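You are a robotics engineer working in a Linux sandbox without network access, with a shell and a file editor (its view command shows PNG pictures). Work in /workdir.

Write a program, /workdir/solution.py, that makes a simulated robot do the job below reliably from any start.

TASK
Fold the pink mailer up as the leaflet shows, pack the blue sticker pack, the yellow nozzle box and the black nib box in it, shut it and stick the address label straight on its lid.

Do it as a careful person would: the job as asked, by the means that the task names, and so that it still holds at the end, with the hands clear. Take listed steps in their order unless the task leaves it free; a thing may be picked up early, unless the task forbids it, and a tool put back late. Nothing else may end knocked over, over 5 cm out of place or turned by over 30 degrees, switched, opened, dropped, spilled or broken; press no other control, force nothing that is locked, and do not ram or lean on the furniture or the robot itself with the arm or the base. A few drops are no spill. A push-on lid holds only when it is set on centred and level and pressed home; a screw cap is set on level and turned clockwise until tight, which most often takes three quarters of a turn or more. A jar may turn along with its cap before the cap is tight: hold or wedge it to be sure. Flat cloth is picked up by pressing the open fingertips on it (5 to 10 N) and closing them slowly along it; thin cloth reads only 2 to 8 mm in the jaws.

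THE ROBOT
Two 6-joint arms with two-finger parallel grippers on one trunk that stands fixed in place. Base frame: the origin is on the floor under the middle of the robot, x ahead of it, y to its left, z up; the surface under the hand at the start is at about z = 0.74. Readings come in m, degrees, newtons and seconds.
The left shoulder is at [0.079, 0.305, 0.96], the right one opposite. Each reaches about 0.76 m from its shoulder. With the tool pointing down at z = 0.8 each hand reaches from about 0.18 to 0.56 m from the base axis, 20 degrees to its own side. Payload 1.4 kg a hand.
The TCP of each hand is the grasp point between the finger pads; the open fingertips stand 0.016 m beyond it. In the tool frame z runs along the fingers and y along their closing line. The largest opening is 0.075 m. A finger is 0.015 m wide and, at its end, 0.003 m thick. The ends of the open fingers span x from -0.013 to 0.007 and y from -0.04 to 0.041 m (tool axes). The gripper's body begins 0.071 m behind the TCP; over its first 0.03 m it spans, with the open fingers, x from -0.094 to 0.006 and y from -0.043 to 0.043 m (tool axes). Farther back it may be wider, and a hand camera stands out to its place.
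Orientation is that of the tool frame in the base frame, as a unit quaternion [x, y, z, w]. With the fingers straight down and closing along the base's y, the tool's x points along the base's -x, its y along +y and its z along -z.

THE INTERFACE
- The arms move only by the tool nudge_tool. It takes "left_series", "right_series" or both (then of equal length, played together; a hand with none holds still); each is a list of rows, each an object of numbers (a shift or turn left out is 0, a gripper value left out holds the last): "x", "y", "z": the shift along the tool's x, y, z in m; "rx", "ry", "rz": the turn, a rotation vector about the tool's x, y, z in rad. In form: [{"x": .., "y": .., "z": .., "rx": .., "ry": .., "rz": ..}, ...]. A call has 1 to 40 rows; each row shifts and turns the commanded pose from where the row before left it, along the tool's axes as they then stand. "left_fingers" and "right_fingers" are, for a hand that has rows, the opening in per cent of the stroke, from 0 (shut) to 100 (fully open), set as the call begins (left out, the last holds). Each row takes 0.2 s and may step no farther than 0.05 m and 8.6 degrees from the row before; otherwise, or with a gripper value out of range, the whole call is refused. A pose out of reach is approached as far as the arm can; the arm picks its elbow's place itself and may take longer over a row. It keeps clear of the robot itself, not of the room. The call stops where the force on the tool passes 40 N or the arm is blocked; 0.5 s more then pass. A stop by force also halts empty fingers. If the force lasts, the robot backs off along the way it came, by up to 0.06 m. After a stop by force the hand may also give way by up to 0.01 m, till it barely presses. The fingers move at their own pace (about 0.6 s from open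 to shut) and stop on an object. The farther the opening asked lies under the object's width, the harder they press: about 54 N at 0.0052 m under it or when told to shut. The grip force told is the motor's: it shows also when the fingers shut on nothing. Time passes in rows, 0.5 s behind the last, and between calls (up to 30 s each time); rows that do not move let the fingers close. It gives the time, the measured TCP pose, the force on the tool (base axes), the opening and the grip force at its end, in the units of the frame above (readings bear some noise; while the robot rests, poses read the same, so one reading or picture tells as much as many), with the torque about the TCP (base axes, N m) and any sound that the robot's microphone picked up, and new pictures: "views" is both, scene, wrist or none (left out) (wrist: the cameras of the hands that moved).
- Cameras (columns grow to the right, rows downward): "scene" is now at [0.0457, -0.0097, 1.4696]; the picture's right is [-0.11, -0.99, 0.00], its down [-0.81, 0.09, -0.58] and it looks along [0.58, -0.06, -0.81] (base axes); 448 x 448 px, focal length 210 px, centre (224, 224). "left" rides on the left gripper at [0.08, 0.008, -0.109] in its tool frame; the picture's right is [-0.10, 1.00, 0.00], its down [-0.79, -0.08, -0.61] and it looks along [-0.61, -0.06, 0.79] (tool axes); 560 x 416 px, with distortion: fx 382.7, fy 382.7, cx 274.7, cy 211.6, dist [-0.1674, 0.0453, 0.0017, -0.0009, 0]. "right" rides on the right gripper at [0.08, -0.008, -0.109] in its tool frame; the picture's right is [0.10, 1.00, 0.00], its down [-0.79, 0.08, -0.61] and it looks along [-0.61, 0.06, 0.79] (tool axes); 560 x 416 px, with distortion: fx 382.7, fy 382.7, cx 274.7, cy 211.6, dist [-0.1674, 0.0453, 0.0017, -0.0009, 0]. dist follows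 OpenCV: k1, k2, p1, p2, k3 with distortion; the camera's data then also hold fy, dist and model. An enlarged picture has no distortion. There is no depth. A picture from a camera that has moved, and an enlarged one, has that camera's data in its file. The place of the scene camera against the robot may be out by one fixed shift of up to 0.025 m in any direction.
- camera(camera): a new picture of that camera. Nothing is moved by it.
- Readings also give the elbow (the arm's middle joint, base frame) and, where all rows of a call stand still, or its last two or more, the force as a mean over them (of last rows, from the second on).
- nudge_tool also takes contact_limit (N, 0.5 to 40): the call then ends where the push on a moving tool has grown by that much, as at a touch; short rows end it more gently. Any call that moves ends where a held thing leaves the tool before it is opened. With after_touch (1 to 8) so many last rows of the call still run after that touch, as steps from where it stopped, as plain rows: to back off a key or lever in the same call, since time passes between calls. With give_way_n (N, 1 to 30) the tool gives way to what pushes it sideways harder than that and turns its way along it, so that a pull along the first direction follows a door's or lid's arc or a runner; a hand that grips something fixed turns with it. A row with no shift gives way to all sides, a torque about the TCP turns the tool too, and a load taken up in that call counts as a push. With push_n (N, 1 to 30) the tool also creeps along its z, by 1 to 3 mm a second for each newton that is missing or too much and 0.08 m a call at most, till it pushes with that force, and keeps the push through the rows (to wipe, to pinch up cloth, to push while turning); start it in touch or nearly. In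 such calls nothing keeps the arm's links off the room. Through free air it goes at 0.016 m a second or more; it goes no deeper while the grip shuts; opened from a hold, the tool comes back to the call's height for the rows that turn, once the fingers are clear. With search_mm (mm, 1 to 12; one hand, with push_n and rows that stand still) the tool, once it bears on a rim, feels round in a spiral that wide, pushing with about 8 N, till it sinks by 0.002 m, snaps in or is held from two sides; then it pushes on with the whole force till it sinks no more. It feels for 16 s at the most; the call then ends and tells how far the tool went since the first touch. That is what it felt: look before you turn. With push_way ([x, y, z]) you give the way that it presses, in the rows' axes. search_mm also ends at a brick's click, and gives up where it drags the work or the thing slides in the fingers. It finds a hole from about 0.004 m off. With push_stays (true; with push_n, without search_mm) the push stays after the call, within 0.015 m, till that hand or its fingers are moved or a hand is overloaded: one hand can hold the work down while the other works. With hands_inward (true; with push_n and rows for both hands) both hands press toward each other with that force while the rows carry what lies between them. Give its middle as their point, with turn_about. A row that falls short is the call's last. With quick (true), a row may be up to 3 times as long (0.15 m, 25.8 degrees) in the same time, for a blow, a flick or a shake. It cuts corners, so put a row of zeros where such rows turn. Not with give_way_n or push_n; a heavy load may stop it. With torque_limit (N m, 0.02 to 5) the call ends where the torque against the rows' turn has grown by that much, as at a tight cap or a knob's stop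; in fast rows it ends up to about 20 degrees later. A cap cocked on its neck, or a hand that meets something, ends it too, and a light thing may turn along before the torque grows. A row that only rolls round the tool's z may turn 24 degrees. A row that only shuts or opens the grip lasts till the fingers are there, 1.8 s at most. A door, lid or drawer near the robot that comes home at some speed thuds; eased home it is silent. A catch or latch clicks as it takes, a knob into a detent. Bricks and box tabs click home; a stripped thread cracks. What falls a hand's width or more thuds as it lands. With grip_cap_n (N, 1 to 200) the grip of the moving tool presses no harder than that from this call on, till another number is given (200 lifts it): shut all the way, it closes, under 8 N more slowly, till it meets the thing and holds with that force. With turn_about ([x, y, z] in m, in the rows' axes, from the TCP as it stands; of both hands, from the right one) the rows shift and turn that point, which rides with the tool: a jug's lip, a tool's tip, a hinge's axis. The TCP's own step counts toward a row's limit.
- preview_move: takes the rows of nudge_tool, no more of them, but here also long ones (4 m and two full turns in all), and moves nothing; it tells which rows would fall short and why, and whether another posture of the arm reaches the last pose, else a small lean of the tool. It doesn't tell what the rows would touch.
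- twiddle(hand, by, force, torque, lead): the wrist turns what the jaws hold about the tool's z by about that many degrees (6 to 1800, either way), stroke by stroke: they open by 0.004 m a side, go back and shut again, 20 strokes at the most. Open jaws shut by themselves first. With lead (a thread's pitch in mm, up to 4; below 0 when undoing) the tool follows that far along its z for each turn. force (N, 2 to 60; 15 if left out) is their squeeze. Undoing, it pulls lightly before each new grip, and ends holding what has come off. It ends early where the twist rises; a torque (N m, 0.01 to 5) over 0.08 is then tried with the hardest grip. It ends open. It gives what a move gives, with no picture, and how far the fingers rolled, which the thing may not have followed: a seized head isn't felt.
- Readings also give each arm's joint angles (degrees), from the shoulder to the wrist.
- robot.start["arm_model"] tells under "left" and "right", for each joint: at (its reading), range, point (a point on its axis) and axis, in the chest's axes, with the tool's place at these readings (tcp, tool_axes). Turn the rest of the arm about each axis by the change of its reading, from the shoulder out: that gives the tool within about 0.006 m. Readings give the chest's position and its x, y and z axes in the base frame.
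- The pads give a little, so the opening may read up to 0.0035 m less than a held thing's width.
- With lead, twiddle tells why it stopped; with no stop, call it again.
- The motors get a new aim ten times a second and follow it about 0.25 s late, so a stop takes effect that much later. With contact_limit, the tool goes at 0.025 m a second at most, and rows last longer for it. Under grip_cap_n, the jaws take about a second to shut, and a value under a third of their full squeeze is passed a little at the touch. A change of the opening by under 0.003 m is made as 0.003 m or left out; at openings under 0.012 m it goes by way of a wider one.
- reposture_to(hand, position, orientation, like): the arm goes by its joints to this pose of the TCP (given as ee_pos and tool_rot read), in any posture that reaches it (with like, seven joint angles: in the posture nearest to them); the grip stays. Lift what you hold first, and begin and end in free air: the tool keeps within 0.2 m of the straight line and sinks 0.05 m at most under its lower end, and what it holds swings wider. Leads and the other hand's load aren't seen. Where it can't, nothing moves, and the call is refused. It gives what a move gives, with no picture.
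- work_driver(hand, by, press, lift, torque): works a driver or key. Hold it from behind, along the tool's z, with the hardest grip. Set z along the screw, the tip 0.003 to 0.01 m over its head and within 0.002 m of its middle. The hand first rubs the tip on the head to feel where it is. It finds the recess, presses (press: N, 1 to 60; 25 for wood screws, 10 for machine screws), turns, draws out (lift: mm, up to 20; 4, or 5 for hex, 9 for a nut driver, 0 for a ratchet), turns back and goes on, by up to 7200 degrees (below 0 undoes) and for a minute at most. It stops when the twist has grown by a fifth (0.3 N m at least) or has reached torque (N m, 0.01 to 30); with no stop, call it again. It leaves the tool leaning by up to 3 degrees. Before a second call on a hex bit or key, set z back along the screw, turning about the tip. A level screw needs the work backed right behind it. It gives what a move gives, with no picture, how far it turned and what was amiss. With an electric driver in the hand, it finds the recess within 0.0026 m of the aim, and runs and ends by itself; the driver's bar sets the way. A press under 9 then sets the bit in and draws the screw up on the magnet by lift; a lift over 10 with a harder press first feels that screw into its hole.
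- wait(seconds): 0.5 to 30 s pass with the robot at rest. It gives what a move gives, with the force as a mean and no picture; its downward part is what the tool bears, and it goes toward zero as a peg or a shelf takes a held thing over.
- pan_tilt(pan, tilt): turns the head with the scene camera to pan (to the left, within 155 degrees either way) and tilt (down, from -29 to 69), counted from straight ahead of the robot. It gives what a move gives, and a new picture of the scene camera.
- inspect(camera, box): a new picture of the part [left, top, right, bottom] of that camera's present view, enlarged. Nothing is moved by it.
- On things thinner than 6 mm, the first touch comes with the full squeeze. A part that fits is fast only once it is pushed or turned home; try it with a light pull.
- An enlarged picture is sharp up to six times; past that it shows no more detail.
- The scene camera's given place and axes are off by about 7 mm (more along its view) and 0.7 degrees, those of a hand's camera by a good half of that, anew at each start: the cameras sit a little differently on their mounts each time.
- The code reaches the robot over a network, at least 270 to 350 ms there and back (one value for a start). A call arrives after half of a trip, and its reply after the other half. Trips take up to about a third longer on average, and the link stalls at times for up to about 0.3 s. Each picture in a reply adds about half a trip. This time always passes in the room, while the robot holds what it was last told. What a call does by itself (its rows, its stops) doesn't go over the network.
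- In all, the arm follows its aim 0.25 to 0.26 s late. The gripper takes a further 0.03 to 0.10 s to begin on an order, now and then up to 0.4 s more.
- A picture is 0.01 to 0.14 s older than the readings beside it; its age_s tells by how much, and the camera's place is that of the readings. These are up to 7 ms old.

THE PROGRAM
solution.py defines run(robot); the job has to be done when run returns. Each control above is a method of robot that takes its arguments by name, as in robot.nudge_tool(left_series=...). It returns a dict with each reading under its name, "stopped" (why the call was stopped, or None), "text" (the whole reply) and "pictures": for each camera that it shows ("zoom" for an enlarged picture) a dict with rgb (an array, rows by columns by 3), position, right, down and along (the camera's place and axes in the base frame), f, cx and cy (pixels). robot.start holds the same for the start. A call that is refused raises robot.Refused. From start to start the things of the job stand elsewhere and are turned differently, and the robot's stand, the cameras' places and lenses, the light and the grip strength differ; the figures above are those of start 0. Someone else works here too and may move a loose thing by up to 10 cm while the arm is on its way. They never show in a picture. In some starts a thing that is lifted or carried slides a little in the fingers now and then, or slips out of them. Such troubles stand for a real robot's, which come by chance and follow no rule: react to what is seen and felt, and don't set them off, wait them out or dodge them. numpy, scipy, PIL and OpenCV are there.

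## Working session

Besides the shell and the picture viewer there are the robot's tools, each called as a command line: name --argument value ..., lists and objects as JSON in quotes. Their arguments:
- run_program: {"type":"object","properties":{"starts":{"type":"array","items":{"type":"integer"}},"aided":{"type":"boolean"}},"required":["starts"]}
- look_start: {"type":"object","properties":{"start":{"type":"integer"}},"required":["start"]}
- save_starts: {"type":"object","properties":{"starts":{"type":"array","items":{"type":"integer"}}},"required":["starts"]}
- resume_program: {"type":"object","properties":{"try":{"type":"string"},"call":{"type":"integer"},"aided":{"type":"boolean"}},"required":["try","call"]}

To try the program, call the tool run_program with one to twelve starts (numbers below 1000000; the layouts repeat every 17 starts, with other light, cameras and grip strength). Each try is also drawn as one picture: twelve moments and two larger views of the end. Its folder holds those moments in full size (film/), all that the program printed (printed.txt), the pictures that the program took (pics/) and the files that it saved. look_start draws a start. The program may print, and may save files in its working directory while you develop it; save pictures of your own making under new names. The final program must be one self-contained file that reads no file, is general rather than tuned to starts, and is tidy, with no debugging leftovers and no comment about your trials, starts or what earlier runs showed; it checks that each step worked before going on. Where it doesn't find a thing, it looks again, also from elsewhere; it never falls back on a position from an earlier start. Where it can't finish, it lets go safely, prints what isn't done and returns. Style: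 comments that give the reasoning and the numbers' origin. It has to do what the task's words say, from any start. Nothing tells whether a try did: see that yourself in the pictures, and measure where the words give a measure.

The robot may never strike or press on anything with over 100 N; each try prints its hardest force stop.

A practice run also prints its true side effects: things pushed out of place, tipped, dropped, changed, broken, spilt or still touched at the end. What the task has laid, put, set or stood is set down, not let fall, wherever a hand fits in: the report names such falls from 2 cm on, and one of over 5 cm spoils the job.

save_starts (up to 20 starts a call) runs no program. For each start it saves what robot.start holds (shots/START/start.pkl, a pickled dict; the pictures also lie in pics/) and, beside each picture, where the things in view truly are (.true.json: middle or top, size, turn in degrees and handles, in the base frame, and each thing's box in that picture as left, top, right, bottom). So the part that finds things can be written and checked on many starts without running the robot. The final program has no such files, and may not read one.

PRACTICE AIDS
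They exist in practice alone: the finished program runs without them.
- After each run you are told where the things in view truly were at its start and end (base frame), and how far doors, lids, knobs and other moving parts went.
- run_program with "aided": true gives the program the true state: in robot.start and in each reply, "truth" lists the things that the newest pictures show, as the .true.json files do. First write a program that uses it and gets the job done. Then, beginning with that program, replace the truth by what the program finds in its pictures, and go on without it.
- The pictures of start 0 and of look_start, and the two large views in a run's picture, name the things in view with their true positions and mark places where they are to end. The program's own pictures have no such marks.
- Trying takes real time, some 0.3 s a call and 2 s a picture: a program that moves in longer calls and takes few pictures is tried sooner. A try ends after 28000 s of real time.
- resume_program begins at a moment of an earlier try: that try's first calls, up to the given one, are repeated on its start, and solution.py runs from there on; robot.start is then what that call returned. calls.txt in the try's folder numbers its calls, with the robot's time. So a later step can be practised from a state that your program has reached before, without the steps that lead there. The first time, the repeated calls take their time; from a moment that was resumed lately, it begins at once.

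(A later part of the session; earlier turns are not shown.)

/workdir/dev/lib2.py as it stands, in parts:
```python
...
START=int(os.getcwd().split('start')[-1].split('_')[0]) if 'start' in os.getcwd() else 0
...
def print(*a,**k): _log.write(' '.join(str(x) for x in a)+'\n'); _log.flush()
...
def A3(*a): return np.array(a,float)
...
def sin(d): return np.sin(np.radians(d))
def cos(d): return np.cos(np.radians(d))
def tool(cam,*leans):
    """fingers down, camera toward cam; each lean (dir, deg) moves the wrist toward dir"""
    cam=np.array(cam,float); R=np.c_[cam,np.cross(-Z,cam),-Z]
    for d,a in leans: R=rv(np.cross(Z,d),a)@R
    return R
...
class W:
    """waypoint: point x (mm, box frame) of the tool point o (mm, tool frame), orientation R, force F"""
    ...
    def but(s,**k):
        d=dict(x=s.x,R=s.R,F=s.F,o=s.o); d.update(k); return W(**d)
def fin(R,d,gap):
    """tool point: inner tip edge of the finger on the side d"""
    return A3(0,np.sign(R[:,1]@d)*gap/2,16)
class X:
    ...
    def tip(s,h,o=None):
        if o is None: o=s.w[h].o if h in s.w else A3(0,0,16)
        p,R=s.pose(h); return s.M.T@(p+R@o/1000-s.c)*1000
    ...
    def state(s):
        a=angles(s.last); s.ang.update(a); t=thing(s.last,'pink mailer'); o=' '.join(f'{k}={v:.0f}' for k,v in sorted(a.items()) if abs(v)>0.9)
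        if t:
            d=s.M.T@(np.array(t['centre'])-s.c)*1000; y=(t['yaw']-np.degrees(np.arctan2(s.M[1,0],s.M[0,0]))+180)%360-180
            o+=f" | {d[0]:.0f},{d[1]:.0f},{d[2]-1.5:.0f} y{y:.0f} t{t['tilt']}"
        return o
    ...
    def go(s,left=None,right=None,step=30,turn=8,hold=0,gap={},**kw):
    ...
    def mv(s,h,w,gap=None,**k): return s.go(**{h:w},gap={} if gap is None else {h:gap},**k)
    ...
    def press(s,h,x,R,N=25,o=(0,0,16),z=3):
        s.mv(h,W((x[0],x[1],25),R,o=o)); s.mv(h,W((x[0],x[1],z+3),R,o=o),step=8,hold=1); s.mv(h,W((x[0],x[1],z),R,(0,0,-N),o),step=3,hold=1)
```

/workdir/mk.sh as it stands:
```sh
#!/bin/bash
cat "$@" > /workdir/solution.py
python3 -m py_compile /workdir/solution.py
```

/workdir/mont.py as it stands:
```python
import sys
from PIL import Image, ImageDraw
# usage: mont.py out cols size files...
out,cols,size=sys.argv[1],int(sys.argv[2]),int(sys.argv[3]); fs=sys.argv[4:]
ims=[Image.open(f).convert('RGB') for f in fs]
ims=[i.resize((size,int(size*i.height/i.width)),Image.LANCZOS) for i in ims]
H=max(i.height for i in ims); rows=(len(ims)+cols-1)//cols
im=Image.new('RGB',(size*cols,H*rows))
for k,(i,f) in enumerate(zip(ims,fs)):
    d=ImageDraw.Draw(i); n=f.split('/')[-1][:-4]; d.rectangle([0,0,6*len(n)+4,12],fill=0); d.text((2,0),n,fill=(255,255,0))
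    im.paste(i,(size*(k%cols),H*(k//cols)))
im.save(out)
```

run_program --starts '[11,28,45]' --aided true

```text
start 11: the program ran to its end; ended at 43 s after 26 calls; force stops 0; side effects: mo box is still touched; picture: runs/017_start11/film.png
truly, at the start (base frame, m): pink mailer middle [0.403, 0.12, 0.741], turned -89.0 degrees; blue sticker pack middle [0.361, -0.365, 0.756], turned 14.0 degrees; pink mailer inside top [0.407, 0.12, 0.743], turned -89.0 degrees; yellow nozzle box middle [0.341, -0.282, 0.756], turned 14.0 degrees; black nib box middle [0.381, -0.447, 0.756], turned 14.0 degrees; address label middle [0.469, 0.41, 0.815], turned -61.0 degrees; pink mailer front wall middle [0.304, 0.118, 0.741], turned to 0.0 degrees (shut 90.0, open 0.0); pink mailer right front ear middle [0.307, -0.01, 0.741], turned to -0.0 degrees (shut 90.0, open 0.0); pink mailer right inner wall middle [0.407, -0.096, 0.741], turned to 0.0 degrees (shut 90.0, open 0.0); pink mailer left front ear middle [0.302, 0.247, 0.741], turned to -0.0 degrees (shut 90.0, open 0.0); pink mailer right outer wall middle [0.406, -0.019, 0.741], turned to 0.0 degrees (shut 90.0, open 0.0); pink mailer right wall top middle [0.407, -0.057, 0.741], turned to 0.0 degrees (shut 90.0, open 0.0); order goods board middle [0.361, -0.365, 0.744], turned 14.0 degrees; pink mailer left outer wall middle [0.4, 0.259, 0.741], turned to 0.0 degrees (shut 90.0, open 0.0); pink mailer back wall middle [0.503, 0.122, 0.741], turned to -0.0 degrees (shut 90.0, open 0.0); pink mailer left wall top middle [0.4, 0.298, 0.741], turned to 0.0 degrees (shut 90.0, open 0.0)
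truly, at the end (base frame, m): pink mailer middle [0.389, 0.122, 0.741], turned -89.0 degrees; blue sticker pack middle [0.361, -0.365, 0.756], turned 14.0 degrees; pink mailer inside top [0.393, 0.122, 0.743], turned -89.0 degrees; black nib box middle [0.381, -0.447, 0.756], turned 14.0 degrees; pink mailer back wall middle [0.489, 0.124, 0.741], turned to 0.0 degrees (shut 90.0, open 0.0); pink mailer front wall middle [0.29, 0.121, 0.742], turned to 0.0 degrees (shut 90.0, open 0.0); pink mailer right back ear middle [0.489, -0.005, 0.742], turned to 0.0 degrees (shut 90.0, open 0.0); pink mailer right outer wall middle [0.391, -0.017, 0.742], turned to 0.1 degrees (shut 90.0, open 0.0); pink mailer left front ear middle [0.289, 0.25, 0.742], turned to 0.1 degrees (shut 90.0, open 0.0); pink mailer left outer wall middle [0.387, 0.261, 0.741], turned to 0.0 degrees (shut 90.0, open 0.0); pink mailer lid middle [0.586, 0.125, 0.741], turned to -0.0 degrees (shut 90.0, open 0.0); pink mailer left back ear middle [0.485, 0.253, 0.742], turned to 0.0 degrees (shut 90.0, open 0.0); pink mailer right wall top middle [0.392, -0.056, 0.742], turned to -0.0 degrees (shut 90.0, open 0.0); pink mailer left wall top middle [0.386, 0.3, 0.742], turned to 0.0 degrees (shut 90.0, open 0.0); pink mailer right front ear middle [0.293, -0.008, 0.742], turned to 0.1 degrees (shut 90.0, open 0.0); pink mailer right lid wing middle [0.589, 0.007, 0.742], turned to 0.0 degrees (shut 90.0, open 0.0)
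truly, parts that move: pink mailer front wall turns from 90 (shut) to 0 (open) degrees: 0 at the start, 0 to 13.1 on the way, 0 at the end; pink mailer right front ear turns from 90 (shut) to 0 (open) degrees: -0 at the start, -0 to 0.1 on the way, 0.1 at the end; pink mailer right inner wall turns from 90 (shut) to 0 (open) degrees: 0 at the start, 0 to 0 on the way, 0 at the end; pink mailer left front ear turns from 90 (shut) to 0 (open) degrees: -0 at the start, -0 to 0.1 on the way, 0.1 at the end; pink mailer right outer wall turns from 90 (shut) to 0 (open) degrees: 0 at the start, 0 to 0.1 on the way, 0.1 at the end; pink mailer right wall top turns from 90 (shut) to 0 (open) degrees: 0 at the start, 0 to 0 on the way, -0 at the end; pink mailer left outer wall turns from 90 (shut) to 0 (open) degrees: 0 at the start, 0 to 0 on the way, 0 at the end; pink mailer back wall turns from 90 (shut) to 0 (open) degrees: -0 at the start, -0 to 0.7 on the way, 0 at the end

start 28: the program ran to its end; ended at 49 s after 28 calls; force stops 0; side effects: mo box is still touched; picture: runs/017_start28/film.png
truly, at the start (base frame, m): pink mailer middle [0.403, 0.12, 0.741], turned -89.0 degrees; blue sticker pack middle [0.361, -0.365, 0.756], turned 14.0 degrees; pink mailer inside top [0.407, 0.12, 0.743], turned -89.0 degrees; yellow nozzle box middle [0.341, -0.282, 0.756], turned 14.0 degrees; black nib box middle [0.381, -0.447, 0.756], turned 14.0 degrees; address label middle [0.469, 0.41, 0.815], turned -61.0 degrees; pink mailer front wall middle [0.304, 0.118, 0.741], turned to 0.0 degrees (shut 90.0, open 0.0); pink mailer right front ear middle [0.307, -0.01, 0.741], turned to -0.0 degrees (shut 90.0, open 0.0); pink mailer right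 outer wall middle [0.406, -0.019, 0.741], turned to 0.0 degrees (shut 90.0, open 0.0); pink mailer left front ear middle [0.302, 0.247, 0.741], turned to -0.0 degrees (shut 90.0, open 0.0); pink mailer right wall top middle [0.407, -0.057, 0.741], turned to 0.0 degrees (shut 90.0, open 0.0); pink mailer back wall middle [0.503, 0.122, 0.741], turned to -0.0 degrees (shut 90.0, open 0.0); pink mailer left outer wall middle [0.4, 0.259, 0.741], turned to 0.0 degrees (shut 90.0, open 0.0); pink mailer right inner wall middle [0.407, -0.096, 0.741], turned to 0.0 degrees (shut 90.0, open 0.0); pink mailer right back ear middle [0.504, -0.006, 0.741], turned to 0.0 degrees (shut 90.0, open 0.0); order goods board middle [0.361, -0.365, 0.744], turned 14.0 degrees
truly, at the end (base frame, m): pink mailer middle [0.411, 0.122, 0.741], turned -92.0 degrees; blue sticker pack middle [0.361, -0.365, 0.756], turned 14.0 degrees; pink mailer inside top [0.415, 0.122, 0.743], turned -92.0 degrees; black nib box middle [0.381, -0.447, 0.756], turned 14.0 degrees; pink mailer back wall middle [0.511, 0.119, 0.741], turned to 0.0 degrees (shut 90.0, open 0.0); pink mailer front wall middle [0.312, 0.125, 0.741], turned to -0.0 degrees (shut 90.0, open 0.0); pink mailer right back ear middle [0.505, -0.01, 0.742], turned to 0.0 degrees (shut 90.0, open 0.0); pink mailer right outer wall middle [0.407, -0.017, 0.742], turned to 0.5 degrees (shut 90.0, open 0.0); pink mailer left front ear middle [0.317, 0.254, 0.742], turned to 0.0 degrees (shut 90.0, open 0.0); pink mailer left outer wall middle [0.415, 0.261, 0.742], turned to 0.1 degrees (shut 90.0, open 0.0); pink mailer lid middle [0.609, 0.116, 0.742], turned to -0.0 degrees (shut 90.0, open 0.0); pink mailer left back ear middle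 [0.513, 0.248, 0.742], turned to 0.1 degrees (shut 90.0, open 0.0); pink mailer right wall top middle [0.406, -0.056, 0.742], turned to -0.1 degrees (shut 90.0, open 0.0); pink mailer left wall top middle [0.416, 0.3, 0.742], turned to -0.1 degrees (shut 90.0, open 0.0); pink mailer right front ear middle [0.309, -0.004, 0.742], turned to 0.0 degrees (shut 90.0, open 0.0); pink mailer right lid wing middle [0.606, -0.003, 0.742], turned to 0.0 degrees (shut 90.0, open 0.0)
truly, parts that move: pink mailer front wall turns from 90 (shut) to 0 (open) degrees: 0 at the start, 0 to 10.3 on the way, -0 at the end; pink mailer right front ear turns from 90 (shut) to 0 (open) degrees: -0 at the start, -0 to -0 on the way, 0 at the end; pink mailer right outer wall turns from 90 (shut) to 0 (open) degrees: 0 at the start, 0 to 0.6 on the way, 0.5 at the end; pink mailer left front ear turns from 90 (shut) to 0 (open) degrees: -0 at the start, -0 to -0 on the way, 0 at the end; pink mailer right wall top turns from 90 (shut) to 0 (open) degrees: 0 at the start, -0.1 to 0 on the way, -0.1 at the end; pink mailer back wall turns from 90 (shut) to 0 (open) degrees: -0 at the start, -0 to -0 on the way, 0 at the end; pink mailer left outer wall turns from 90 (shut) to 0 (open) degrees: 0 at the start, 0 to 0.1 on the way, 0.1 at the end; pink mailer right inner wall turns from 90 (shut) to 0 (open) degrees: 0 at the start, 0 to 0 on the way, 0 at the end

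start 45: the program ran to its end; ended at 50 s after 28 calls; force stops 0; side effects: mo box is still touched; picture: runs/017_start45/film.png
truly, at the start (base frame, m): pink mailer middle [0.403, 0.12, 0.741], turned -89.0 degrees; blue sticker pack middle [0.361, -0.365, 0.756], turned 14.0 degrees; pink mailer inside top [0.407, 0.12, 0.743], turned -89.0 degrees; yellow nozzle box middle [0.341, -0.282, 0.756], turned 14.0 degrees; black nib box middle [0.381, -0.447, 0.756], turned 14.0 degrees; address label middle [0.469, 0.41, 0.815], turned -61.0 degrees; label feeder middle [0.503, 0.428, 0.777], turned -61.0 degrees; pink mailer left inner wall middle [0.399, 0.336, 0.741], turned to 0.0 degrees (shut 90.0, open 0.0); pink mailer left wall top middle [0.4, 0.298, 0.741], turned to 0.0 degrees (shut 90.0, open 0.0); pink mailer left outer wall middle [0.4, 0.259, 0.741], turned to 0.0 degrees (shut 90.0, open 0.0); pink mailer left front ear middle [0.302, 0.247, 0.741], turned to -0.0 degrees (shut 90.0, open 0.0); pink mailer right inner wall middle [0.407, -0.096, 0.741], turned to 0.0 degrees (shut 90.0, open 0.0); pink mailer right front ear middle [0.307, -0.01, 0.741], turned to -0.0 degrees (shut 90.0, open 0.0); pink mailer right wall top middle [0.407, -0.057, 0.741], turned to 0.0 degrees (shut 90.0, open 0.0); order goods board middle [0.361, -0.365, 0.744], turned 14.0 degrees; pink mailer left back ear middle [0.499, 0.251, 0.741], turned to 0.0 degrees (shut 90.0, open 0.0)
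truly, at the end (base frame, m): pink mailer middle [0.404, 0.12, 0.741], turned -89.0 degrees; blue sticker pack middle [0.361, -0.365, 0.756], turned 14.0 degrees; pink mailer inside top [0.408, 0.12, 0.743], turned -89.0 degrees; black nib box middle [0.381, -0.447, 0.756], turned 14.0 degrees; pink mailer back wall middle [0.504, 0.122, 0.741], turned to 0.0 degrees (shut 90.0, open 0.0); pink mailer front wall middle [0.305, 0.118, 0.741], turned to -0.0 degrees (shut 90.0, open 0.0); pink mailer right back ear middle [0.505, -0.007, 0.742], turned to 0.0 degrees (shut 90.0, open 0.0); pink mailer left outer wall middle [0.401, 0.259, 0.742], turned to 0.0 degrees (shut 90.0, open 0.0); pink mailer right outer wall middle [0.407, -0.019, 0.741], turned to 0.0 degrees (shut 90.0, open 0.0); pink mailer left back ear middle [0.5, 0.251, 0.742], turned to 0.0 degrees (shut 90.0, open 0.0); pink mailer left front ear middle [0.303, 0.247, 0.742], turned to -0.0 degrees (shut 90.0, open 0.0); pink mailer lid middle [0.601, 0.124, 0.742], turned to -0.0 degrees (shut 90.0, open 0.0); pink mailer left wall top middle [0.4, 0.298, 0.742], turned to -0.0 degrees (shut 90.0, open 0.0); pink mailer right wall top middle [0.407, -0.058, 0.742], turned to -0.0 degrees (shut 90.0, open 0.0); pink mailer right front ear middle [0.308, -0.011, 0.742], turned to 0.0 degrees (shut 90.0, open 0.0); pink mailer right lid wing middle [0.604, 0.005, 0.741], turned to 0.0 degrees (shut 90.0, open 0.0)
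truly, parts that move: pink mailer left inner wall turns from 90 (shut) to 0 (open) degrees: 0 at the start, 0 to 0 on the way, 0 at the end; pink mailer left wall top turns from 90 (shut) to 0 (open) degrees: 0 at the start, 0 to 0 on the way, -0 at the end; pink mailer left outer wall turns from 90 (shut) to 0 (open) degrees: 0 at the start, 0 to 0 on the way, 0 at the end; pink mailer left front ear turns from 90 (shut) to 0 (open) degrees: -0 at the start, -0 to -0 on the way, -0 at the end; pink mailer right inner wall turns from 90 (shut) to 0 (open) degrees: 0 at the start, 0 to 0 on the way, 0 at the end; pink mailer right front ear turns from 90 (shut) to 0 (open) degrees: -0 at the start, -0 to -0 on the way, 0 at the end; pink mailer right wall top turns from 90 (shut) to 0 (open) degrees: 0 at the start, 0 to 0 on the way, -0 at the end; pink mailer left back ear turns from 90 (shut) to 0 (open) degrees: 0 at the start, 0 to 0 on the way, 0 at the end
```

```bash
cd /workdir; for r in runs/017*; do echo $r; cat $r/log.txt; done
```

```text
runs/017_start11
[7] touch [ -39.4 -147.5   -0. ] [-1. -1.  7.] [11. 44.  3.]  | 0,0,-0 y0 t0
[9] drag [ -39.5 -147.5   -0. ] [-1. -0.  7.] [ 9. 28.  3.]  | -2,-9,-0 y0 t0
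[10] pre [ -39.5 -144.5    0.3] [-3. -8.  1.] [ 9. 28.  3.]  | -2,-9,-0 y0 t0
[12] 0 [ -39.4 -144.2    0.5] [-3. -9. -0.] [ 9. 28.  3.]  | -2,-9,-0 y0 t0
[13] 1 [ -39.5 -144.1    1.3] [-1. -7. -1.] [ 9. 28.  3.]  | -2,-9,-0 y0 t0
[14] 2 [ -39.4 -143.9    2.3] [-1. -7. -2.] [ 9. 28.  3.] fwall=2 | -2,-9,-0 y0 t0
[16] 3 [ -39.7 -143.9    3.6] [ 2. -5. -3.] [ 9. 28.  3.] fwall=2 | -2,-9,-0 y0 t0
[17] 5 [ -39.9 -143.6    6.6] [ 0. -8. -3.] [ 9. 28.  3.] fwall=5 | -2,-9,-0 y0 t0
[18] 8 [ -39.7 -143.3   10. ] [-0. -7. -3.] [ 9. 28.  3.] fwall=8 | -2,-9,-0 y0 t0
[20] 12 [ -40.1 -142.7   14.2] [ 1. -5. -3.] [ 9. 28.  3.] fwall=11 | -2,-9,1 y0 t0
[21] 16 [ -39.7 -141.7   19.3] [-0. -7. -4.] [ 9. 28.  3.] fwall=13 | -2,-9,1 y0 t1
[22] 22 [ -30.7 -111.7   29. ] [ 0. -0. -2.] [ 9. 24.  3.]  | -2,-13,-0 y0 t0
[23] 30 [ -30.5 -106.    37.7] [ 1. -0. -2.] [ 9. 24.  3.]  | -2,-14,-0 y0 t0
[24] 40 [-30.5 -99.9  47.6] [ 3.  2. -1.] [ 9. 23.  3.]  | -2,-14,-0 y0 t0
[25] 50 [-31.3 -95.6  55.4] [ 1.  0. -1.] [ 9. 23.  3.]  | -2,-14,-0 y0 t0
[26] 60 [-32.5 -89.2  61.7] [-1. -1.  0.] [ 9. 23.  3.]  | -2,-14,-0 y0 t0
runs/017_start28
[7] touch [ -38.4 -147.4    0. ] [-2. -0.  3.] [12. 43.  1.]  | 0,0,-0 y0 t0
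[9] skim [ -36.3 -134.8    1.5] [ 0. -4. -1.] [12. 43.  1.]  | 0,0,-0 y0 t0
[10] skim [ -37.5 -130.     1.2] [ -3. -11.   2.] [12. 46.  1.]  | -1,3,-0 y-1 t0
[11] skim [ -39.7 -126.9    1.5] [ -3. -12.   0.] [13. 48.  2.]  | -1,5,-0 y-2 t0
[12] skim [ -41.9 -123.9    1.5] [ -2. -12.   0.] [13. 49.  1.]  | -2,8,-0 y-3 t0
[14] 0 [ -42.2 -124.     1.1] [ 2. -9.  2.] [13. 49.  1.]  | -2,8,-0 y-3 t0
[15] 1 [ -41.9 -123.7    1.5] [  0. -10.  -2.] [13. 49.  1.]  | -2,8,-0 y-3 t0
[16] 2 [ -42.  -123.4    2.5] [  0. -10.  -2.] [13. 49.  1.]  | -2,8,-0 y-3 t0
[18] 3 [ -42.  -123.6    3.3] [ -1. -10.  -3.] [13. 49.  1.] fwall=2 | -2,8,-0 y-3 t0
[19] 5 [ -41.9 -123.4    6.1] [ -1. -10.  -3.] [13. 49.  1.] fwall=4 | -2,8,-0 y-3 t0
[20] 8 [ -41.9 -122.9    9.7] [ 2. -8. -3.] [13. 49.  1.] fwall=7 | -2,8,-0 y-3 t0
[22] 12 [ -42.  -122.2   13.9] [-0. -9. -4.] [13. 49.  1.] fwall=10 | -2,8,-0 y-3 t0
[23] 16 [-30.1 -83.6  23.9] [ 0.  0. -2.] [13. 49.  2.]  | -2,8,-0 y-3 t0
[24] 22 [-29.  -78.1  31.1] [ 0.  1. -2.] [13. 49.  2.]  | -2,8,-0 y-3 t0
[25] 30 [-30.4 -75.1  38.9] [-0. -1. -2.] [13. 49.  2.]  | -2,8,-0 y-3 t0
[26] 40 [-31.1 -72.   47.9] [ 0. -0. -1.] [13. 49.  2.]  | -2,8,-0 y-3 t0
[27] 50 [-32.6 -67.8  56. ] [-1. -1. -1.] [13. 49.  2.]  | -2,8,-0 y-3 t0
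[28] 60 [-34.  -63.6  61.4] [ 0. -2. -1.] [13. 49.  2.]  | -2,8,-0 y-3 t0
runs/017_start45
[7] touch [ -41.1 -149.9   -0.3] [ 1. -2.  6.] [12. 42.  2.]  | 0,0,-0 y0 t0
[9] skim [ -31.1 -119.     6.3] [-1. -3.  1.] [12. 42.  2.]  | 0,0,-0 y0 t0
[10] skim [-22.4 -82.8  10.8] [-2. -3.  2.] [12. 42.  2.]  | 0,0,-0 y0 t0
[11] skim [-18.5 -50.1  10.8] [-6. -6.  4.] [12. 42.  2.]  | 0,0,-0 y0 t0
[12] skim [-23.4 -23.9  11.9] [ -7. -10.   5.] [12. 42.  2.]  | 0,0,-0 y0 t0
  !! left hand out of reach, approached as far as the arm can: row 5 (row 5: the arm would meet the other arm; short by 0.004 m and 0.0 degrees)
[14] 0 [-24.4 -24.4  11.4] [ -7. -16.   9.] [12. 42.  2.]  | 0,0,-0 y0 t0
  !! left hand out of reach, approached as far as the arm can: row 6 (row 6: the arm would meet the other arm; short by 0.003 m and 0.0 degrees)
[15] 1 [-24.4 -24.2  11.1] [ -7. -16.  11.] [12. 42.  2.]  | 0,0,-0 y0 t0
  !! left hand out of reach, approached as far as the arm can: row 2 (row 2: the arm would meet the other arm; short by 0.003 m and 0.0 degrees)
[16] 2 [-24.4 -24.1  11.1] [ -6. -16.  11.] [12. 42.  2.]  | 0,0,-0 y0 t0
  !! left hand out of reach, approached as far as the arm can: row 4 (row 4: the arm would meet the other arm; short by 0.003 m and 0.0 degrees)
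[18] 3 [-24.3 -24.   11.1] [ -6. -14.  12.] [12. 42.  2.]  | 0,0,-0 y0 t0
  !! left hand out of reach, approached as far as the arm can: row 1 (row 1: the arm would meet the other arm; short by 0.003 m and 0.0 degrees)
[19] 5 [-24.3 -24.   11. ] [ -6. -15.  11.] [12. 42.  2.]  | 0,1,-0 y0 t0
  !! left hand out of reach, approached as far as the arm can: row 1 (row 1: the arm would meet the other arm; short by 0.003 m and 0.0 degrees)
[20] 8 [-24.3 -24.   11. ] [ -6. -15.  11.] [12. 42.  2.]  | 0,1,-0 y0 t0
  !! left hand out of reach, approached as far as the arm can: row 2 (row 2: the arm would meet the other arm; short by 0.003 m and 0.0 degrees)
[22] 12 [-24.3 -23.9  11. ] [ -5. -15.  12.] [12. 42.  2.]  | 0,1,-0 y0 t0
  !! left hand out of reach, approached as far as the arm can: row 2 (row 2: the arm would meet the other arm; short by 0.003 m and 0.0 degrees)
[23] 16 [-24.2 -23.8  11. ] [ -5. -14.  11.] [12. 42.  2.]  | 0,1,-0 y0 t0
  !! left hand out of reach, approached as far as the arm can: row 2 (row 2: the arm would meet the other arm; short by 0.003 m and 0.0 degrees)
[24] 22 [-24.4 -23.6  11. ] [ -5. -15.  11.] [12. 42.  2.]  | 0,1,-0 y0 t0
  !! left hand out of reach, approached as far as the arm can: row 2 (row 2: the arm would meet the other arm; short by 0.003 m and 0.0 degrees)
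[25] 30 [-24.4 -23.6  11. ] [ -5. -14.  10.] [12. 43.  2.]  | 0,1,-0 y0 t0
  !! left hand out of reach, approached as far as the arm can: row 3 (row 3: the arm would meet the other arm; short by 0.003 m and 0.0 degrees)
[26] 40 [-24.4 -23.5  11. ] [ -5. -14.  11.] [12. 43.  2.]  | 0,1,-0 y0 t0
  !! left hand out of reach, approached as far as the arm can: row 3 (row 3: the arm would meet the other arm; short by 0.003 m and 0.0 degrees)
[27] 50 [-24.4 -23.5  11. ] [ -5. -14.  11.] [12. 43.  2.]  | 0,1,-0 y0 t0
  !! left hand out of reach, approached as far as the arm can: row 2 (row 2: the arm would meet the other arm; short by 0.003 m and 0.0 degrees)
[28] 60 [-24.3 -23.4  10.9] [ -5. -13.  11.] [12. 43.  2.]  | 0,1,-0 y0 t0
```

```bash
cd /workdir; python3 mont.py pics/m1.png 2 560 runs/017_start11/v_0[1-4]*.png
```

```text
(no output)
```

View /workdir/pics/m1.png

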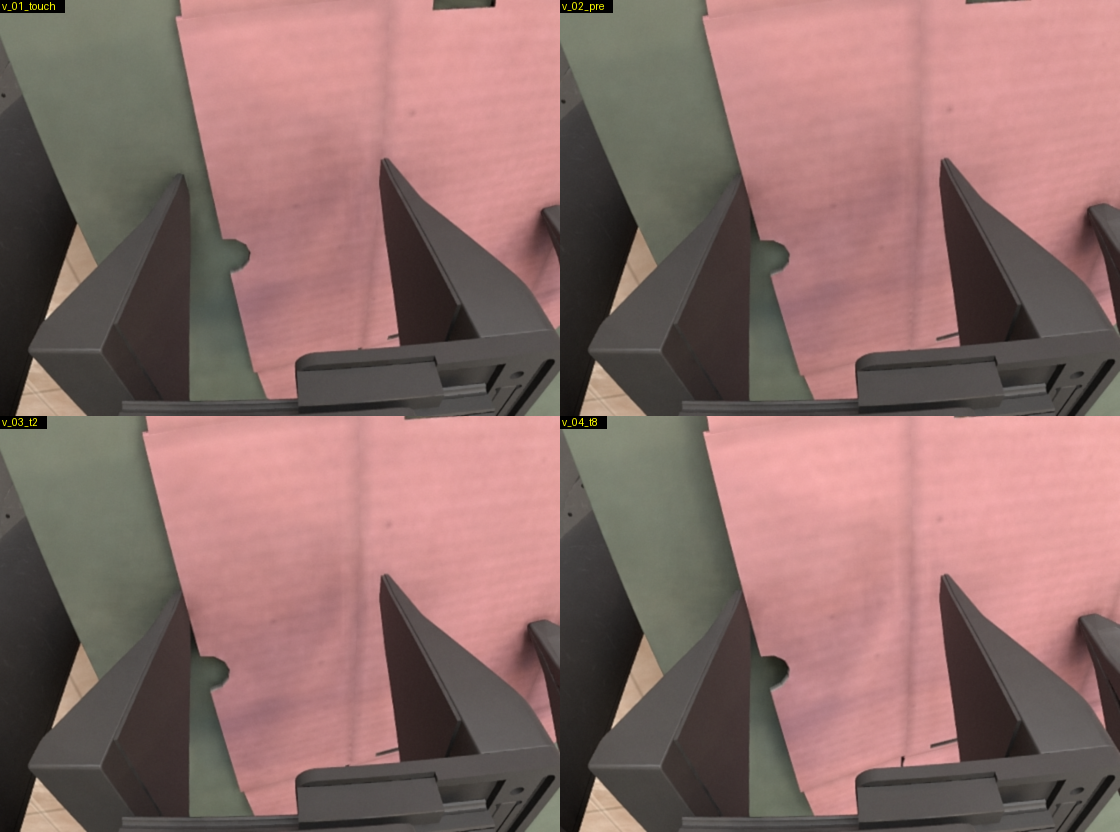

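```bash
cd /workdir; cat > dev/e8.py <<'EOF'
def run(robot):
    b=X(robot); k=(START//17)%4; h='left'; hh='right'
    N,plant,tilt=[(17,10,10),(10,25,10),(15,20,22),(14,14,4)][k]
    def st(tag):
        print(f"[{b.calls}] {tag}",b.tip(h).round(1),(b.M.T@b.last[h+'_force']).round(0),b.tip(hh).round(0),b.state())
    b.go(left=W((-200,-50,200),tool(-V)),right=W((250,-50,200),tool(-V)),gap={'left':75,'right':0})
    b.press(hh,(-30,25),tool(-V,(U,35)),14); H=b.w[hh]
    R=tool(-U,(-V,tilt)); b.mv(h,W((-60,-130,120),R)); d=V; E=A3(-40,-135,0); o=fin(R,-d,75); L=71
    b.mv(h,W(E-10*d+20*Z,R,o=o)); b.mv(h,W(E-10*d+1*Z,R,-plant*Z,o),step=5,hold=1); st('touch'); z0=b.tip(h)[2]
    b.mv(hh,H.but(x=H.x-20*d,F=H.F-7*d),step=5,hold=1); st('drag')
    e=b.tip(h); p=b.tip(hh); p[2]=2
    b.go(left=[W(e,R,f*N*d-plant*Z,o) for f in (.3,.6,1)],right=[H.but(x=p,F=-26*Z-(7+f*(N-9))*d) for f in (.3,.6,1)],hold=1); st('pre'); H=b.w[hh]
    e=b.tip(h)
    def arc(t,n=N): return W(e+L*(1-cos(t))*d+L*sin(t)*Z,R,(n*cos(t)+min(t/10,2)*sin(t))*d+(-n*sin(t)+min(t/10,2)*cos(t))*Z,o)
    for t in (0,3,8,12,16,22,30,40,50,60):
        b.go(left=arc(t),right=H.but(F=-26*Z-(N-2)*cos(t)*d),step=3,hold=1); st(t)
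        if b.tip(h)[1]-arc(t).x[1]>20: break
EOF
./mk.sh dev/kin.py dev/lib2.py dev/prim.py dev/e8.py; python3 -c "import ast;ast.parse(open('solution.py').read())"
```

```text
(no output)
```

run_program --starts '[7,24,41,58]' --aided true

```text
start 7: the program ran to its end; ended at 38 s after 16 calls; force stops 1, the hardest at 40 N; side effects: mo box is still touched; picture: runs/018_start7/film.png
truly, at the start (base frame, m): pink mailer middle [0.413, -0.044, 0.741], turned -105.0 degrees; blue sticker pack middle [0.563, -0.487, 0.756], turned 86.0 degrees; pink mailer inside top [0.417, -0.046, 0.743], turned -105.0 degrees; yellow nozzle box middle [0.478, -0.48, 0.756], turned 86.0 degrees; black nib box middle [0.648, -0.494, 0.756], turned 86.0 degrees; address label middle [0.404, 0.274, 0.815], turned -82.0 degrees; pink mailer right inner wall middle [0.356, -0.253, 0.741], turned to 0.0 degrees (shut 90.0, open 0.0); label feeder middle [0.442, 0.279, 0.777], turned -82.0 degrees; pink mailer right wall top middle [0.366, -0.216, 0.741], turned to 0.0 degrees (shut 90.0, open 0.0); pink mailer right front ear middle [0.284, -0.143, 0.741], turned to -0.0 degrees (shut 90.0, open 0.0); pink mailer right outer wall middle [0.377, -0.179, 0.741], turned to 0.0 degrees (shut 90.0, open 0.0); pink mailer right back ear middle [0.474, -0.194, 0.741], turned to 0.0 degrees (shut 90.0, open 0.0); pink mailer left inner wall middle [0.469, 0.164, 0.741], turned to 0.0 degrees (shut 90.0, open 0.0); pink mailer left front ear middle [0.352, 0.105, 0.741], turned to -0.0 degrees (shut 90.0, open 0.0); pink mailer front wall middle [0.317, -0.019, 0.741], turned to 0.0 degrees (shut 90.0, open 0.0); pink mailer left wall top middle [0.459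, 0.127, 0.741], turned to 0.0 degrees (shut 90.0, open 0.0)
truly, at the end (base frame, m): pink mailer middle [0.406, -0.043, 0.741], turned -105.0 degrees; pink mailer inside top [0.41, -0.044, 0.743], turned -105.0 degrees; address label middle [0.404, 0.274, 0.815], turned -82.0 degrees; pink mailer back wall middle [0.502, -0.068, 0.741], turned to -0.0 degrees (shut 90.0, open 0.0); pink mailer front wall middle [0.31, -0.018, 0.742], turned to 0.1 degrees (shut 90.0, open 0.0); pink mailer left outer wall middle [0.441, 0.092, 0.742], turned to 0.2 degrees (shut 90.0, open 0.0); pink mailer left back ear middle [0.533, 0.057, 0.742], turned to 0.4 degrees (shut 90.0, open 0.0); pink mailer left wall top middle [0.451, 0.129, 0.742], turned to -0.1 degrees (shut 90.0, open 0.0); pink mailer right outer wall middle [0.371, -0.177, 0.742], turned to 0.0 degrees (shut 90.0, open 0.0); pink mailer left front ear middle [0.343, 0.107, 0.742], turned to 0.2 degrees (shut 90.0, open 0.0); pink mailer right back ear middle [0.468, -0.192, 0.742], turned to 0.1 degrees (shut 90.0, open 0.0); pink mailer lid middle [0.597, -0.093, 0.742], turned to 0.0 degrees (shut 90.0, open 0.0); pink mailer right front ear middle [0.278, -0.143, 0.742], turned to 0.2 degrees (shut 90.0, open 0.0); pink mailer left lid wing middle [0.627, 0.022, 0.742], turned to 0.2 degrees (shut 90.0, open 0.0); pink mailer left inner wall middle [0.46, 0.166, 0.742], turned to -0.1 degrees (shut 90.0, open 0.0); pink mailer right wall top middle [0.361, -0.215, 0.742], turned to -0.0 degrees (shut 90.0, open 0.0)
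truly, parts that move: pink mailer right inner wall turns from 90 (shut) to 0 (open) degrees: 0 at the start, 0 to 0 on the way, 0 at the end; pink mailer right wall top turns from 90 (shut) to 0 (open) degrees: 0 at the start, 0 to 0 on the way, -0 at the end; pink mailer right front ear turns from 90 (shut) to 0 (open) degrees: -0 at the start, -0 to 0.2 on the way, 0.2 at the end; pink mailer right outer wall turns from 90 (shut) to 0 (open) degrees: 0 at the start, 0 to 0.2 on the way, 0 at the end; pink mailer right back ear turns from 90 (shut) to 0 (open) degrees: 0 at the start, 0 to 0.1 on the way, 0.1 at the end; pink mailer left inner wall turns from 90 (shut) to 0 (open) degrees: 0 at the start, -0.1 to 0 on the way, -0.1 at the end; pink mailer left front ear turns from 90 (shut) to 0 (open) degrees: -0 at the start, -0 to 0.2 on the way, 0.2 at the end; pink mailer front wall turns from 90 (shut) to 0 (open) degrees: 0 at the start, 0 to 0.2 on the way, 0.1 at the end

start 24: the program ran to its end; ended at 37 s after 17 calls; force stops 0; side effects: mo box is still touched; picture: runs/018_start24/film.png
truly, at the start (base frame, m): pink mailer middle [0.413, -0.045, 0.741], turned -105.0 degrees; blue sticker pack middle [0.563, -0.487, 0.756], turned 85.0 degrees; pink mailer inside top [0.417, -0.046, 0.743], turned -105.0 degrees; yellow nozzle box middle [0.478, -0.481, 0.756], turned 85.0 degrees; black nib box middle [0.648, -0.494, 0.756], turned 85.0 degrees; address label middle [0.404, 0.274, 0.815], turned -82.0 degrees; label feeder middle [0.442, 0.279, 0.777], turned -82.0 degrees; pink mailer left inner wall middle [0.469, 0.164, 0.741], turned to 0.0 degrees (shut 90.0, open 0.0); pink mailer left front ear middle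 [0.352, 0.105, 0.741], turned to -0.0 degrees (shut 90.0, open 0.0); pink mailer left wall top middle [0.459, 0.127, 0.741], turned to 0.0 degrees (shut 90.0, open 0.0); pink mailer left outer wall middle [0.449, 0.09, 0.741], turned to 0.0 degrees (shut 90.0, open 0.0); order goods board middle [0.563, -0.487, 0.744], turned 85.0 degrees; pink mailer right inner wall middle [0.356, -0.253, 0.741], turned to 0.0 degrees (shut 90.0, open 0.0)
truly, at the end (base frame, m): pink mailer middle [0.424, -0.045, 0.741], turned -105.0 degrees; pink mailer inside top [0.428, -0.046, 0.743], turned -105.0 degrees; address label middle [0.404, 0.274, 0.815], turned -82.0 degrees; pink mailer back wall middle [0.52, -0.07, 0.741], turned to 0.0 degrees (shut 90.0, open 0.0); pink mailer front wall middle [0.328, -0.019, 0.742], turned to 0.2 degrees (shut 90.0, open 0.0); pink mailer left outer wall middle [0.459, 0.09, 0.742], turned to 0.6 degrees (shut 90.0, open 0.0); pink mailer left back ear middle [0.552, 0.054, 0.742], turned to 0.3 degrees (shut 90.0, open 0.0); pink mailer right front ear middle [0.296, -0.144, 0.742], turned to 0.1 degrees (shut 90.0, open 0.0); pink mailer right outer wall middle [0.388, -0.179, 0.742], turned to 0.1 degrees (shut 90.0, open 0.0); pink mailer left wall top middle [0.469, 0.127, 0.742], turned to -0.1 degrees (shut 90.0, open 0.0); pink mailer right back ear middle [0.486, -0.194, 0.742], turned to 0.1 degrees (shut 90.0, open 0.0); pink mailer left front ear middle [0.362, 0.105, 0.742], turned to 0.2 degrees (shut 90.0, open 0.0); pink mailer lid middle [0.615, -0.095, 0.742], turned to -0.0 degrees (shut 90.0, open 0.0); pink mailer right wall top middle [0.378, -0.217, 0.742], turned to -0.1 degrees (shut 90.0, open 0.0); pink mailer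 left lid wing middle [0.646, 0.019, 0.742], turned to 0.3 degrees (shut 90.0, open 0.0); pink mailer left inner wall middle [0.479, 0.164, 0.743], turned to -0.1 degrees (shut 90.0, open 0.0)
truly, parts that move: pink mailer left inner wall turns from 90 (shut) to 0 (open) degrees: 0 at the start, -0.1 to 0 on the way, -0.1 at the end; pink mailer left front ear turns from 90 (shut) to 0 (open) degrees: -0 at the start, -0 to 0.2 on the way, 0.2 at the end; pink mailer left wall top turns from 90 (shut) to 0 (open) degrees: 0 at the start, -0.1 to 0 on the way, -0.1 at the end; pink mailer left outer wall turns from 90 (shut) to 0 (open) degrees: 0 at the start, 0 to 0.6 on the way, 0.6 at the end; pink mailer right inner wall turns from 90 (shut) to 0 (open) degrees: 0 at the start, 0 to 0 on the way, 0 at the end; pink mailer right wall top turns from 90 (shut) to 0 (open) degrees: 0 at the start, -0.1 to 0 on the way, -0.1 at the end; pink mailer right outer wall turns from 90 (shut) to 0 (open) degrees: 0 at the start, 0 to 0.1 on the way, 0.1 at the end; pink mailer right front ear turns from 90 (shut) to 0 (open) degrees: -0 at the start, -0 to 0.1 on the way, 0.1 at the end

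start 41: the program ran to its end; ended at 39 s after 19 calls; force stops 0; side effects: mo box is still touched; picture: runs/018_start41/film.png
truly, at the start (base frame, m): pink mailer middle [0.413, -0.044, 0.741], turned -105.0 degrees; blue sticker pack middle [0.563, -0.487, 0.756], turned 86.0 degrees; pink mailer inside top [0.417, -0.046, 0.743], turned -105.0 degrees; yellow nozzle box middle [0.478, -0.48, 0.756], turned 86.0 degrees; black nib box middle [0.648, -0.494, 0.756], turned 86.0 degrees; address label middle [0.404, 0.274, 0.815], turned -82.0 degrees; label feeder middle [0.442, 0.279, 0.777], turned -82.0 degrees; pink mailer left inner wall middle [0.469, 0.164, 0.741], turned to 0.0 degrees (shut 90.0, open 0.0); pink mailer left front ear middle [0.352, 0.105, 0.741], turned to -0.0 degrees (shut 90.0, open 0.0); pink mailer left wall top middle [0.459, 0.127, 0.741], turned to 0.0 degrees (shut 90.0, open 0.0); pink mailer left outer wall middle [0.449, 0.09, 0.741], turned to 0.0 degrees (shut 90.0, open 0.0); pink mailer right inner wall middle [0.356, -0.253, 0.741], turned to 0.0 degrees (shut 90.0, open 0.0)
truly, at the end (base frame, m): pink mailer middle [0.384, -0.041, 0.741], turned -109.0 degrees; pink mailer inside top [0.388, -0.042, 0.743], turned -109.0 degrees; address label middle [0.404, 0.274, 0.815], turned -82.0 degrees; pink mailer front wall middle [0.29, -0.008, 0.742], turned to 0.1 degrees (shut 90.0, open 0.0); pink mailer back wall middle [0.478, -0.074, 0.741], turned to 0.0 degrees (shut 90.0, open 0.0); pink mailer left front ear middle [0.333, 0.113, 0.742], turned to 0.0 degrees (shut 90.0, open 0.0); pink mailer left outer wall middle [0.429, 0.091, 0.742], turned to 0.0 degrees (shut 90.0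, open 0.0); pink mailer left back ear middle [0.519, 0.049, 0.742], turned to 0.2 degrees (shut 90.0, open 0.0); pink mailer right outer wall middle [0.338, -0.172, 0.742], turned to 0.0 degrees (shut 90.0, open 0.0); pink mailer left wall top middle [0.442, 0.127, 0.742], turned to 0.1 degrees (shut 90.0, open 0.0); pink mailer right back ear middle [0.434, -0.195, 0.742], turned to 0.0 degrees (shut 90.0, open 0.0); pink mailer lid middle [0.57, -0.106, 0.741], turned to -0.0 degrees (shut 90.0, open 0.0); pink mailer right front ear middle [0.249, -0.13, 0.742], turned to 0.0 degrees (shut 90.0, open 0.0); pink mailer right wall top middle [0.325, -0.209, 0.742], turned to -0.0 degrees (shut 90.0, open 0.0); pink mailer left inner wall middle [0.455, 0.163, 0.742], turned to 0.2 degrees (shut 90.0, open 0.0); pink mailer left lid wing middle [0.61, 0.006, 0.742], turned to 0.2 degrees (shut 90.0, open 0.0)
truly, parts that move: pink mailer left inner wall turns from 90 (shut) to 0 (open) degrees: 0 at the start, 0 to 0.2 on the way, 0.2 at the end; pink mailer left front ear turns from 90 (shut) to 0 (open) degrees: -0 at the start, -0 to -0 on the way, 0 at the end; pink mailer left wall top turns from 90 (shut) to 0 (open) degrees: 0 at the start, 0 to 0.2 on the way, 0.1 at the end; pink mailer left outer wall turns from 90 (shut) to 0 (open) degrees: 0 at the start, 0 to 0.1 on the way, 0 at the end; pink mailer right inner wall turns from 90 (shut) to 0 (open) degrees: 0 at the start, 0 to 0 on the way, 0 at the end; pink mailer right wall top turns from 90 (shut) to 0 (open) degrees: 0 at the start, 0 to 0 on the way, -0 at the end; pink mailer right outer wall turns from 90 (shut) to 0 (open) degrees: 0 at the start, 0 to 0.1 on the way, 0 at the end; pink mailer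 right front ear turns from 90 (shut) to 0 (open) degrees: -0 at the start, -0 to -0 on the way, 0 at the end

start 58: the program ran to its end; ended at 48 s after 19 calls; force stops 1, the hardest at 40 N; side effects: mo box is still touched; picture: runs/018_start58/film.png
truly, at the start (base frame, m): pink mailer middle [0.413, -0.045, 0.741], turned -105.0 degrees; blue sticker pack middle [0.563, -0.487, 0.756], turned 85.0 degrees; pink mailer inside top [0.417, -0.046, 0.743], turned -105.0 degrees; yellow nozzle box middle [0.478, -0.481, 0.756], turned 85.0 degrees; black nib box middle [0.648, -0.494, 0.756], turned 85.0 degrees; address label middle [0.404, 0.274, 0.815], turned -82.0 degrees; label feeder middle [0.442, 0.279, 0.777], turned -82.0 degrees; pink mailer left inner wall middle [0.469, 0.164, 0.741], turned to 0.0 degrees (shut 90.0, open 0.0); pink mailer left front ear middle [0.352, 0.105, 0.741], turned to -0.0 degrees (shut 90.0, open 0.0); pink mailer left wall top middle [0.459, 0.127, 0.741], turned to 0.0 degrees (shut 90.0, open 0.0); pink mailer left outer wall middle [0.449, 0.09, 0.741], turned to 0.0 degrees (shut 90.0, open 0.0); order goods board middle [0.563, -0.487, 0.744], turned 85.0 degrees; pink mailer right inner wall middle [0.356, -0.253, 0.741], turned to 0.0 degrees (shut 90.0, open 0.0)
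truly, at the end (base frame, m): pink mailer middle [0.423, -0.048, 0.741], turned -105.0 degrees; pink mailer inside top [0.427, -0.049, 0.743], turned -105.0 degrees; address label middle [0.404, 0.274, 0.815], turned -82.0 degrees; pink mailer front wall middle [0.327, -0.023, 0.742], turned to 0.2 degrees (shut 90.0, open 0.0); pink mailer back wall middle [0.519, -0.074, 0.741], turned to 0.0 degrees (shut 90.0, open 0.0); pink mailer left outer wall middle [0.458, 0.086, 0.742], turned to 0.1 degrees (shut 90.0, open 0.0); pink mailer left front ear middle [0.361, 0.101, 0.742], turned to 0.2 degrees (shut 90.0, open 0.0); pink mailer left back ear middle [0.551, 0.051, 0.742], turned to 0.3 degrees (shut 90.0, open 0.0); pink mailer right outer wall middle [0.388, -0.183, 0.742], turned to 0.0 degrees (shut 90.0, open 0.0); pink mailer left wall top middle [0.468, 0.124, 0.742], turned to -0.1 degrees (shut 90.0, open 0.0); pink mailer right back ear middle [0.485, -0.198, 0.742], turned to 0.1 degrees (shut 90.0, open 0.0); pink mailer right front ear middle [0.295, -0.148, 0.742], turned to 0.1 degrees (shut 90.0, open 0.0); pink mailer lid middle [0.614, -0.099, 0.741], turned to -0.0 degrees (shut 90.0, open 0.0); pink mailer left lid wing middle [0.645, 0.016, 0.742], turned to 0.0 degrees (shut 90.0, open 0.0); pink mailer left inner wall middle [0.478, 0.161, 0.742], turned to -0.1 degrees (shut 90.0, open 0.0); pink mailer right lid wing middle [0.584, -0.213, 0.742], turned to 0.1 degrees (shut 90.0, open 0.0)
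truly, parts that move: pink mailer left inner wall turns from 90 (shut) to 0 (open) degrees: 0 at the start, -0.1 to 0 on the way, -0.1 at the end; pink mailer left front ear turns from 90 (shut) to 0 (open) degrees: -0 at the start, -0 to 0.2 on the way, 0.2 at the end; pink mailer left wall top turns from 90 (shut) to 0 (open) degrees: 0 at the start, -0.1 to 0 on the way, -0.1 at the end; pink mailer left outer wall turns from 90 (shut) to 0 (open) degrees: 0 at the start, 0 to 0.7 on the way, 0.1 at the end; pink mailer right inner wall turns from 90 (shut) to 0 (open) degrees: 0 at the start, 0 to 0 on the way, 0 at the end; pink mailer right wall top turns from 90 (shut) to 0 (open) degrees: 0 at the start, 0 to 0 on the way, 0 at the end; pink mailer right outer wall turns from 90 (shut) to 0 (open) degrees: 0 at the start, 0 to 0.2 on the way, 0 at the end; pink mailer right front ear turns from 90 (shut) to 0 (open) degrees: -0 at the start, -0 to 0.1 on the way, 0.1 at the end
```

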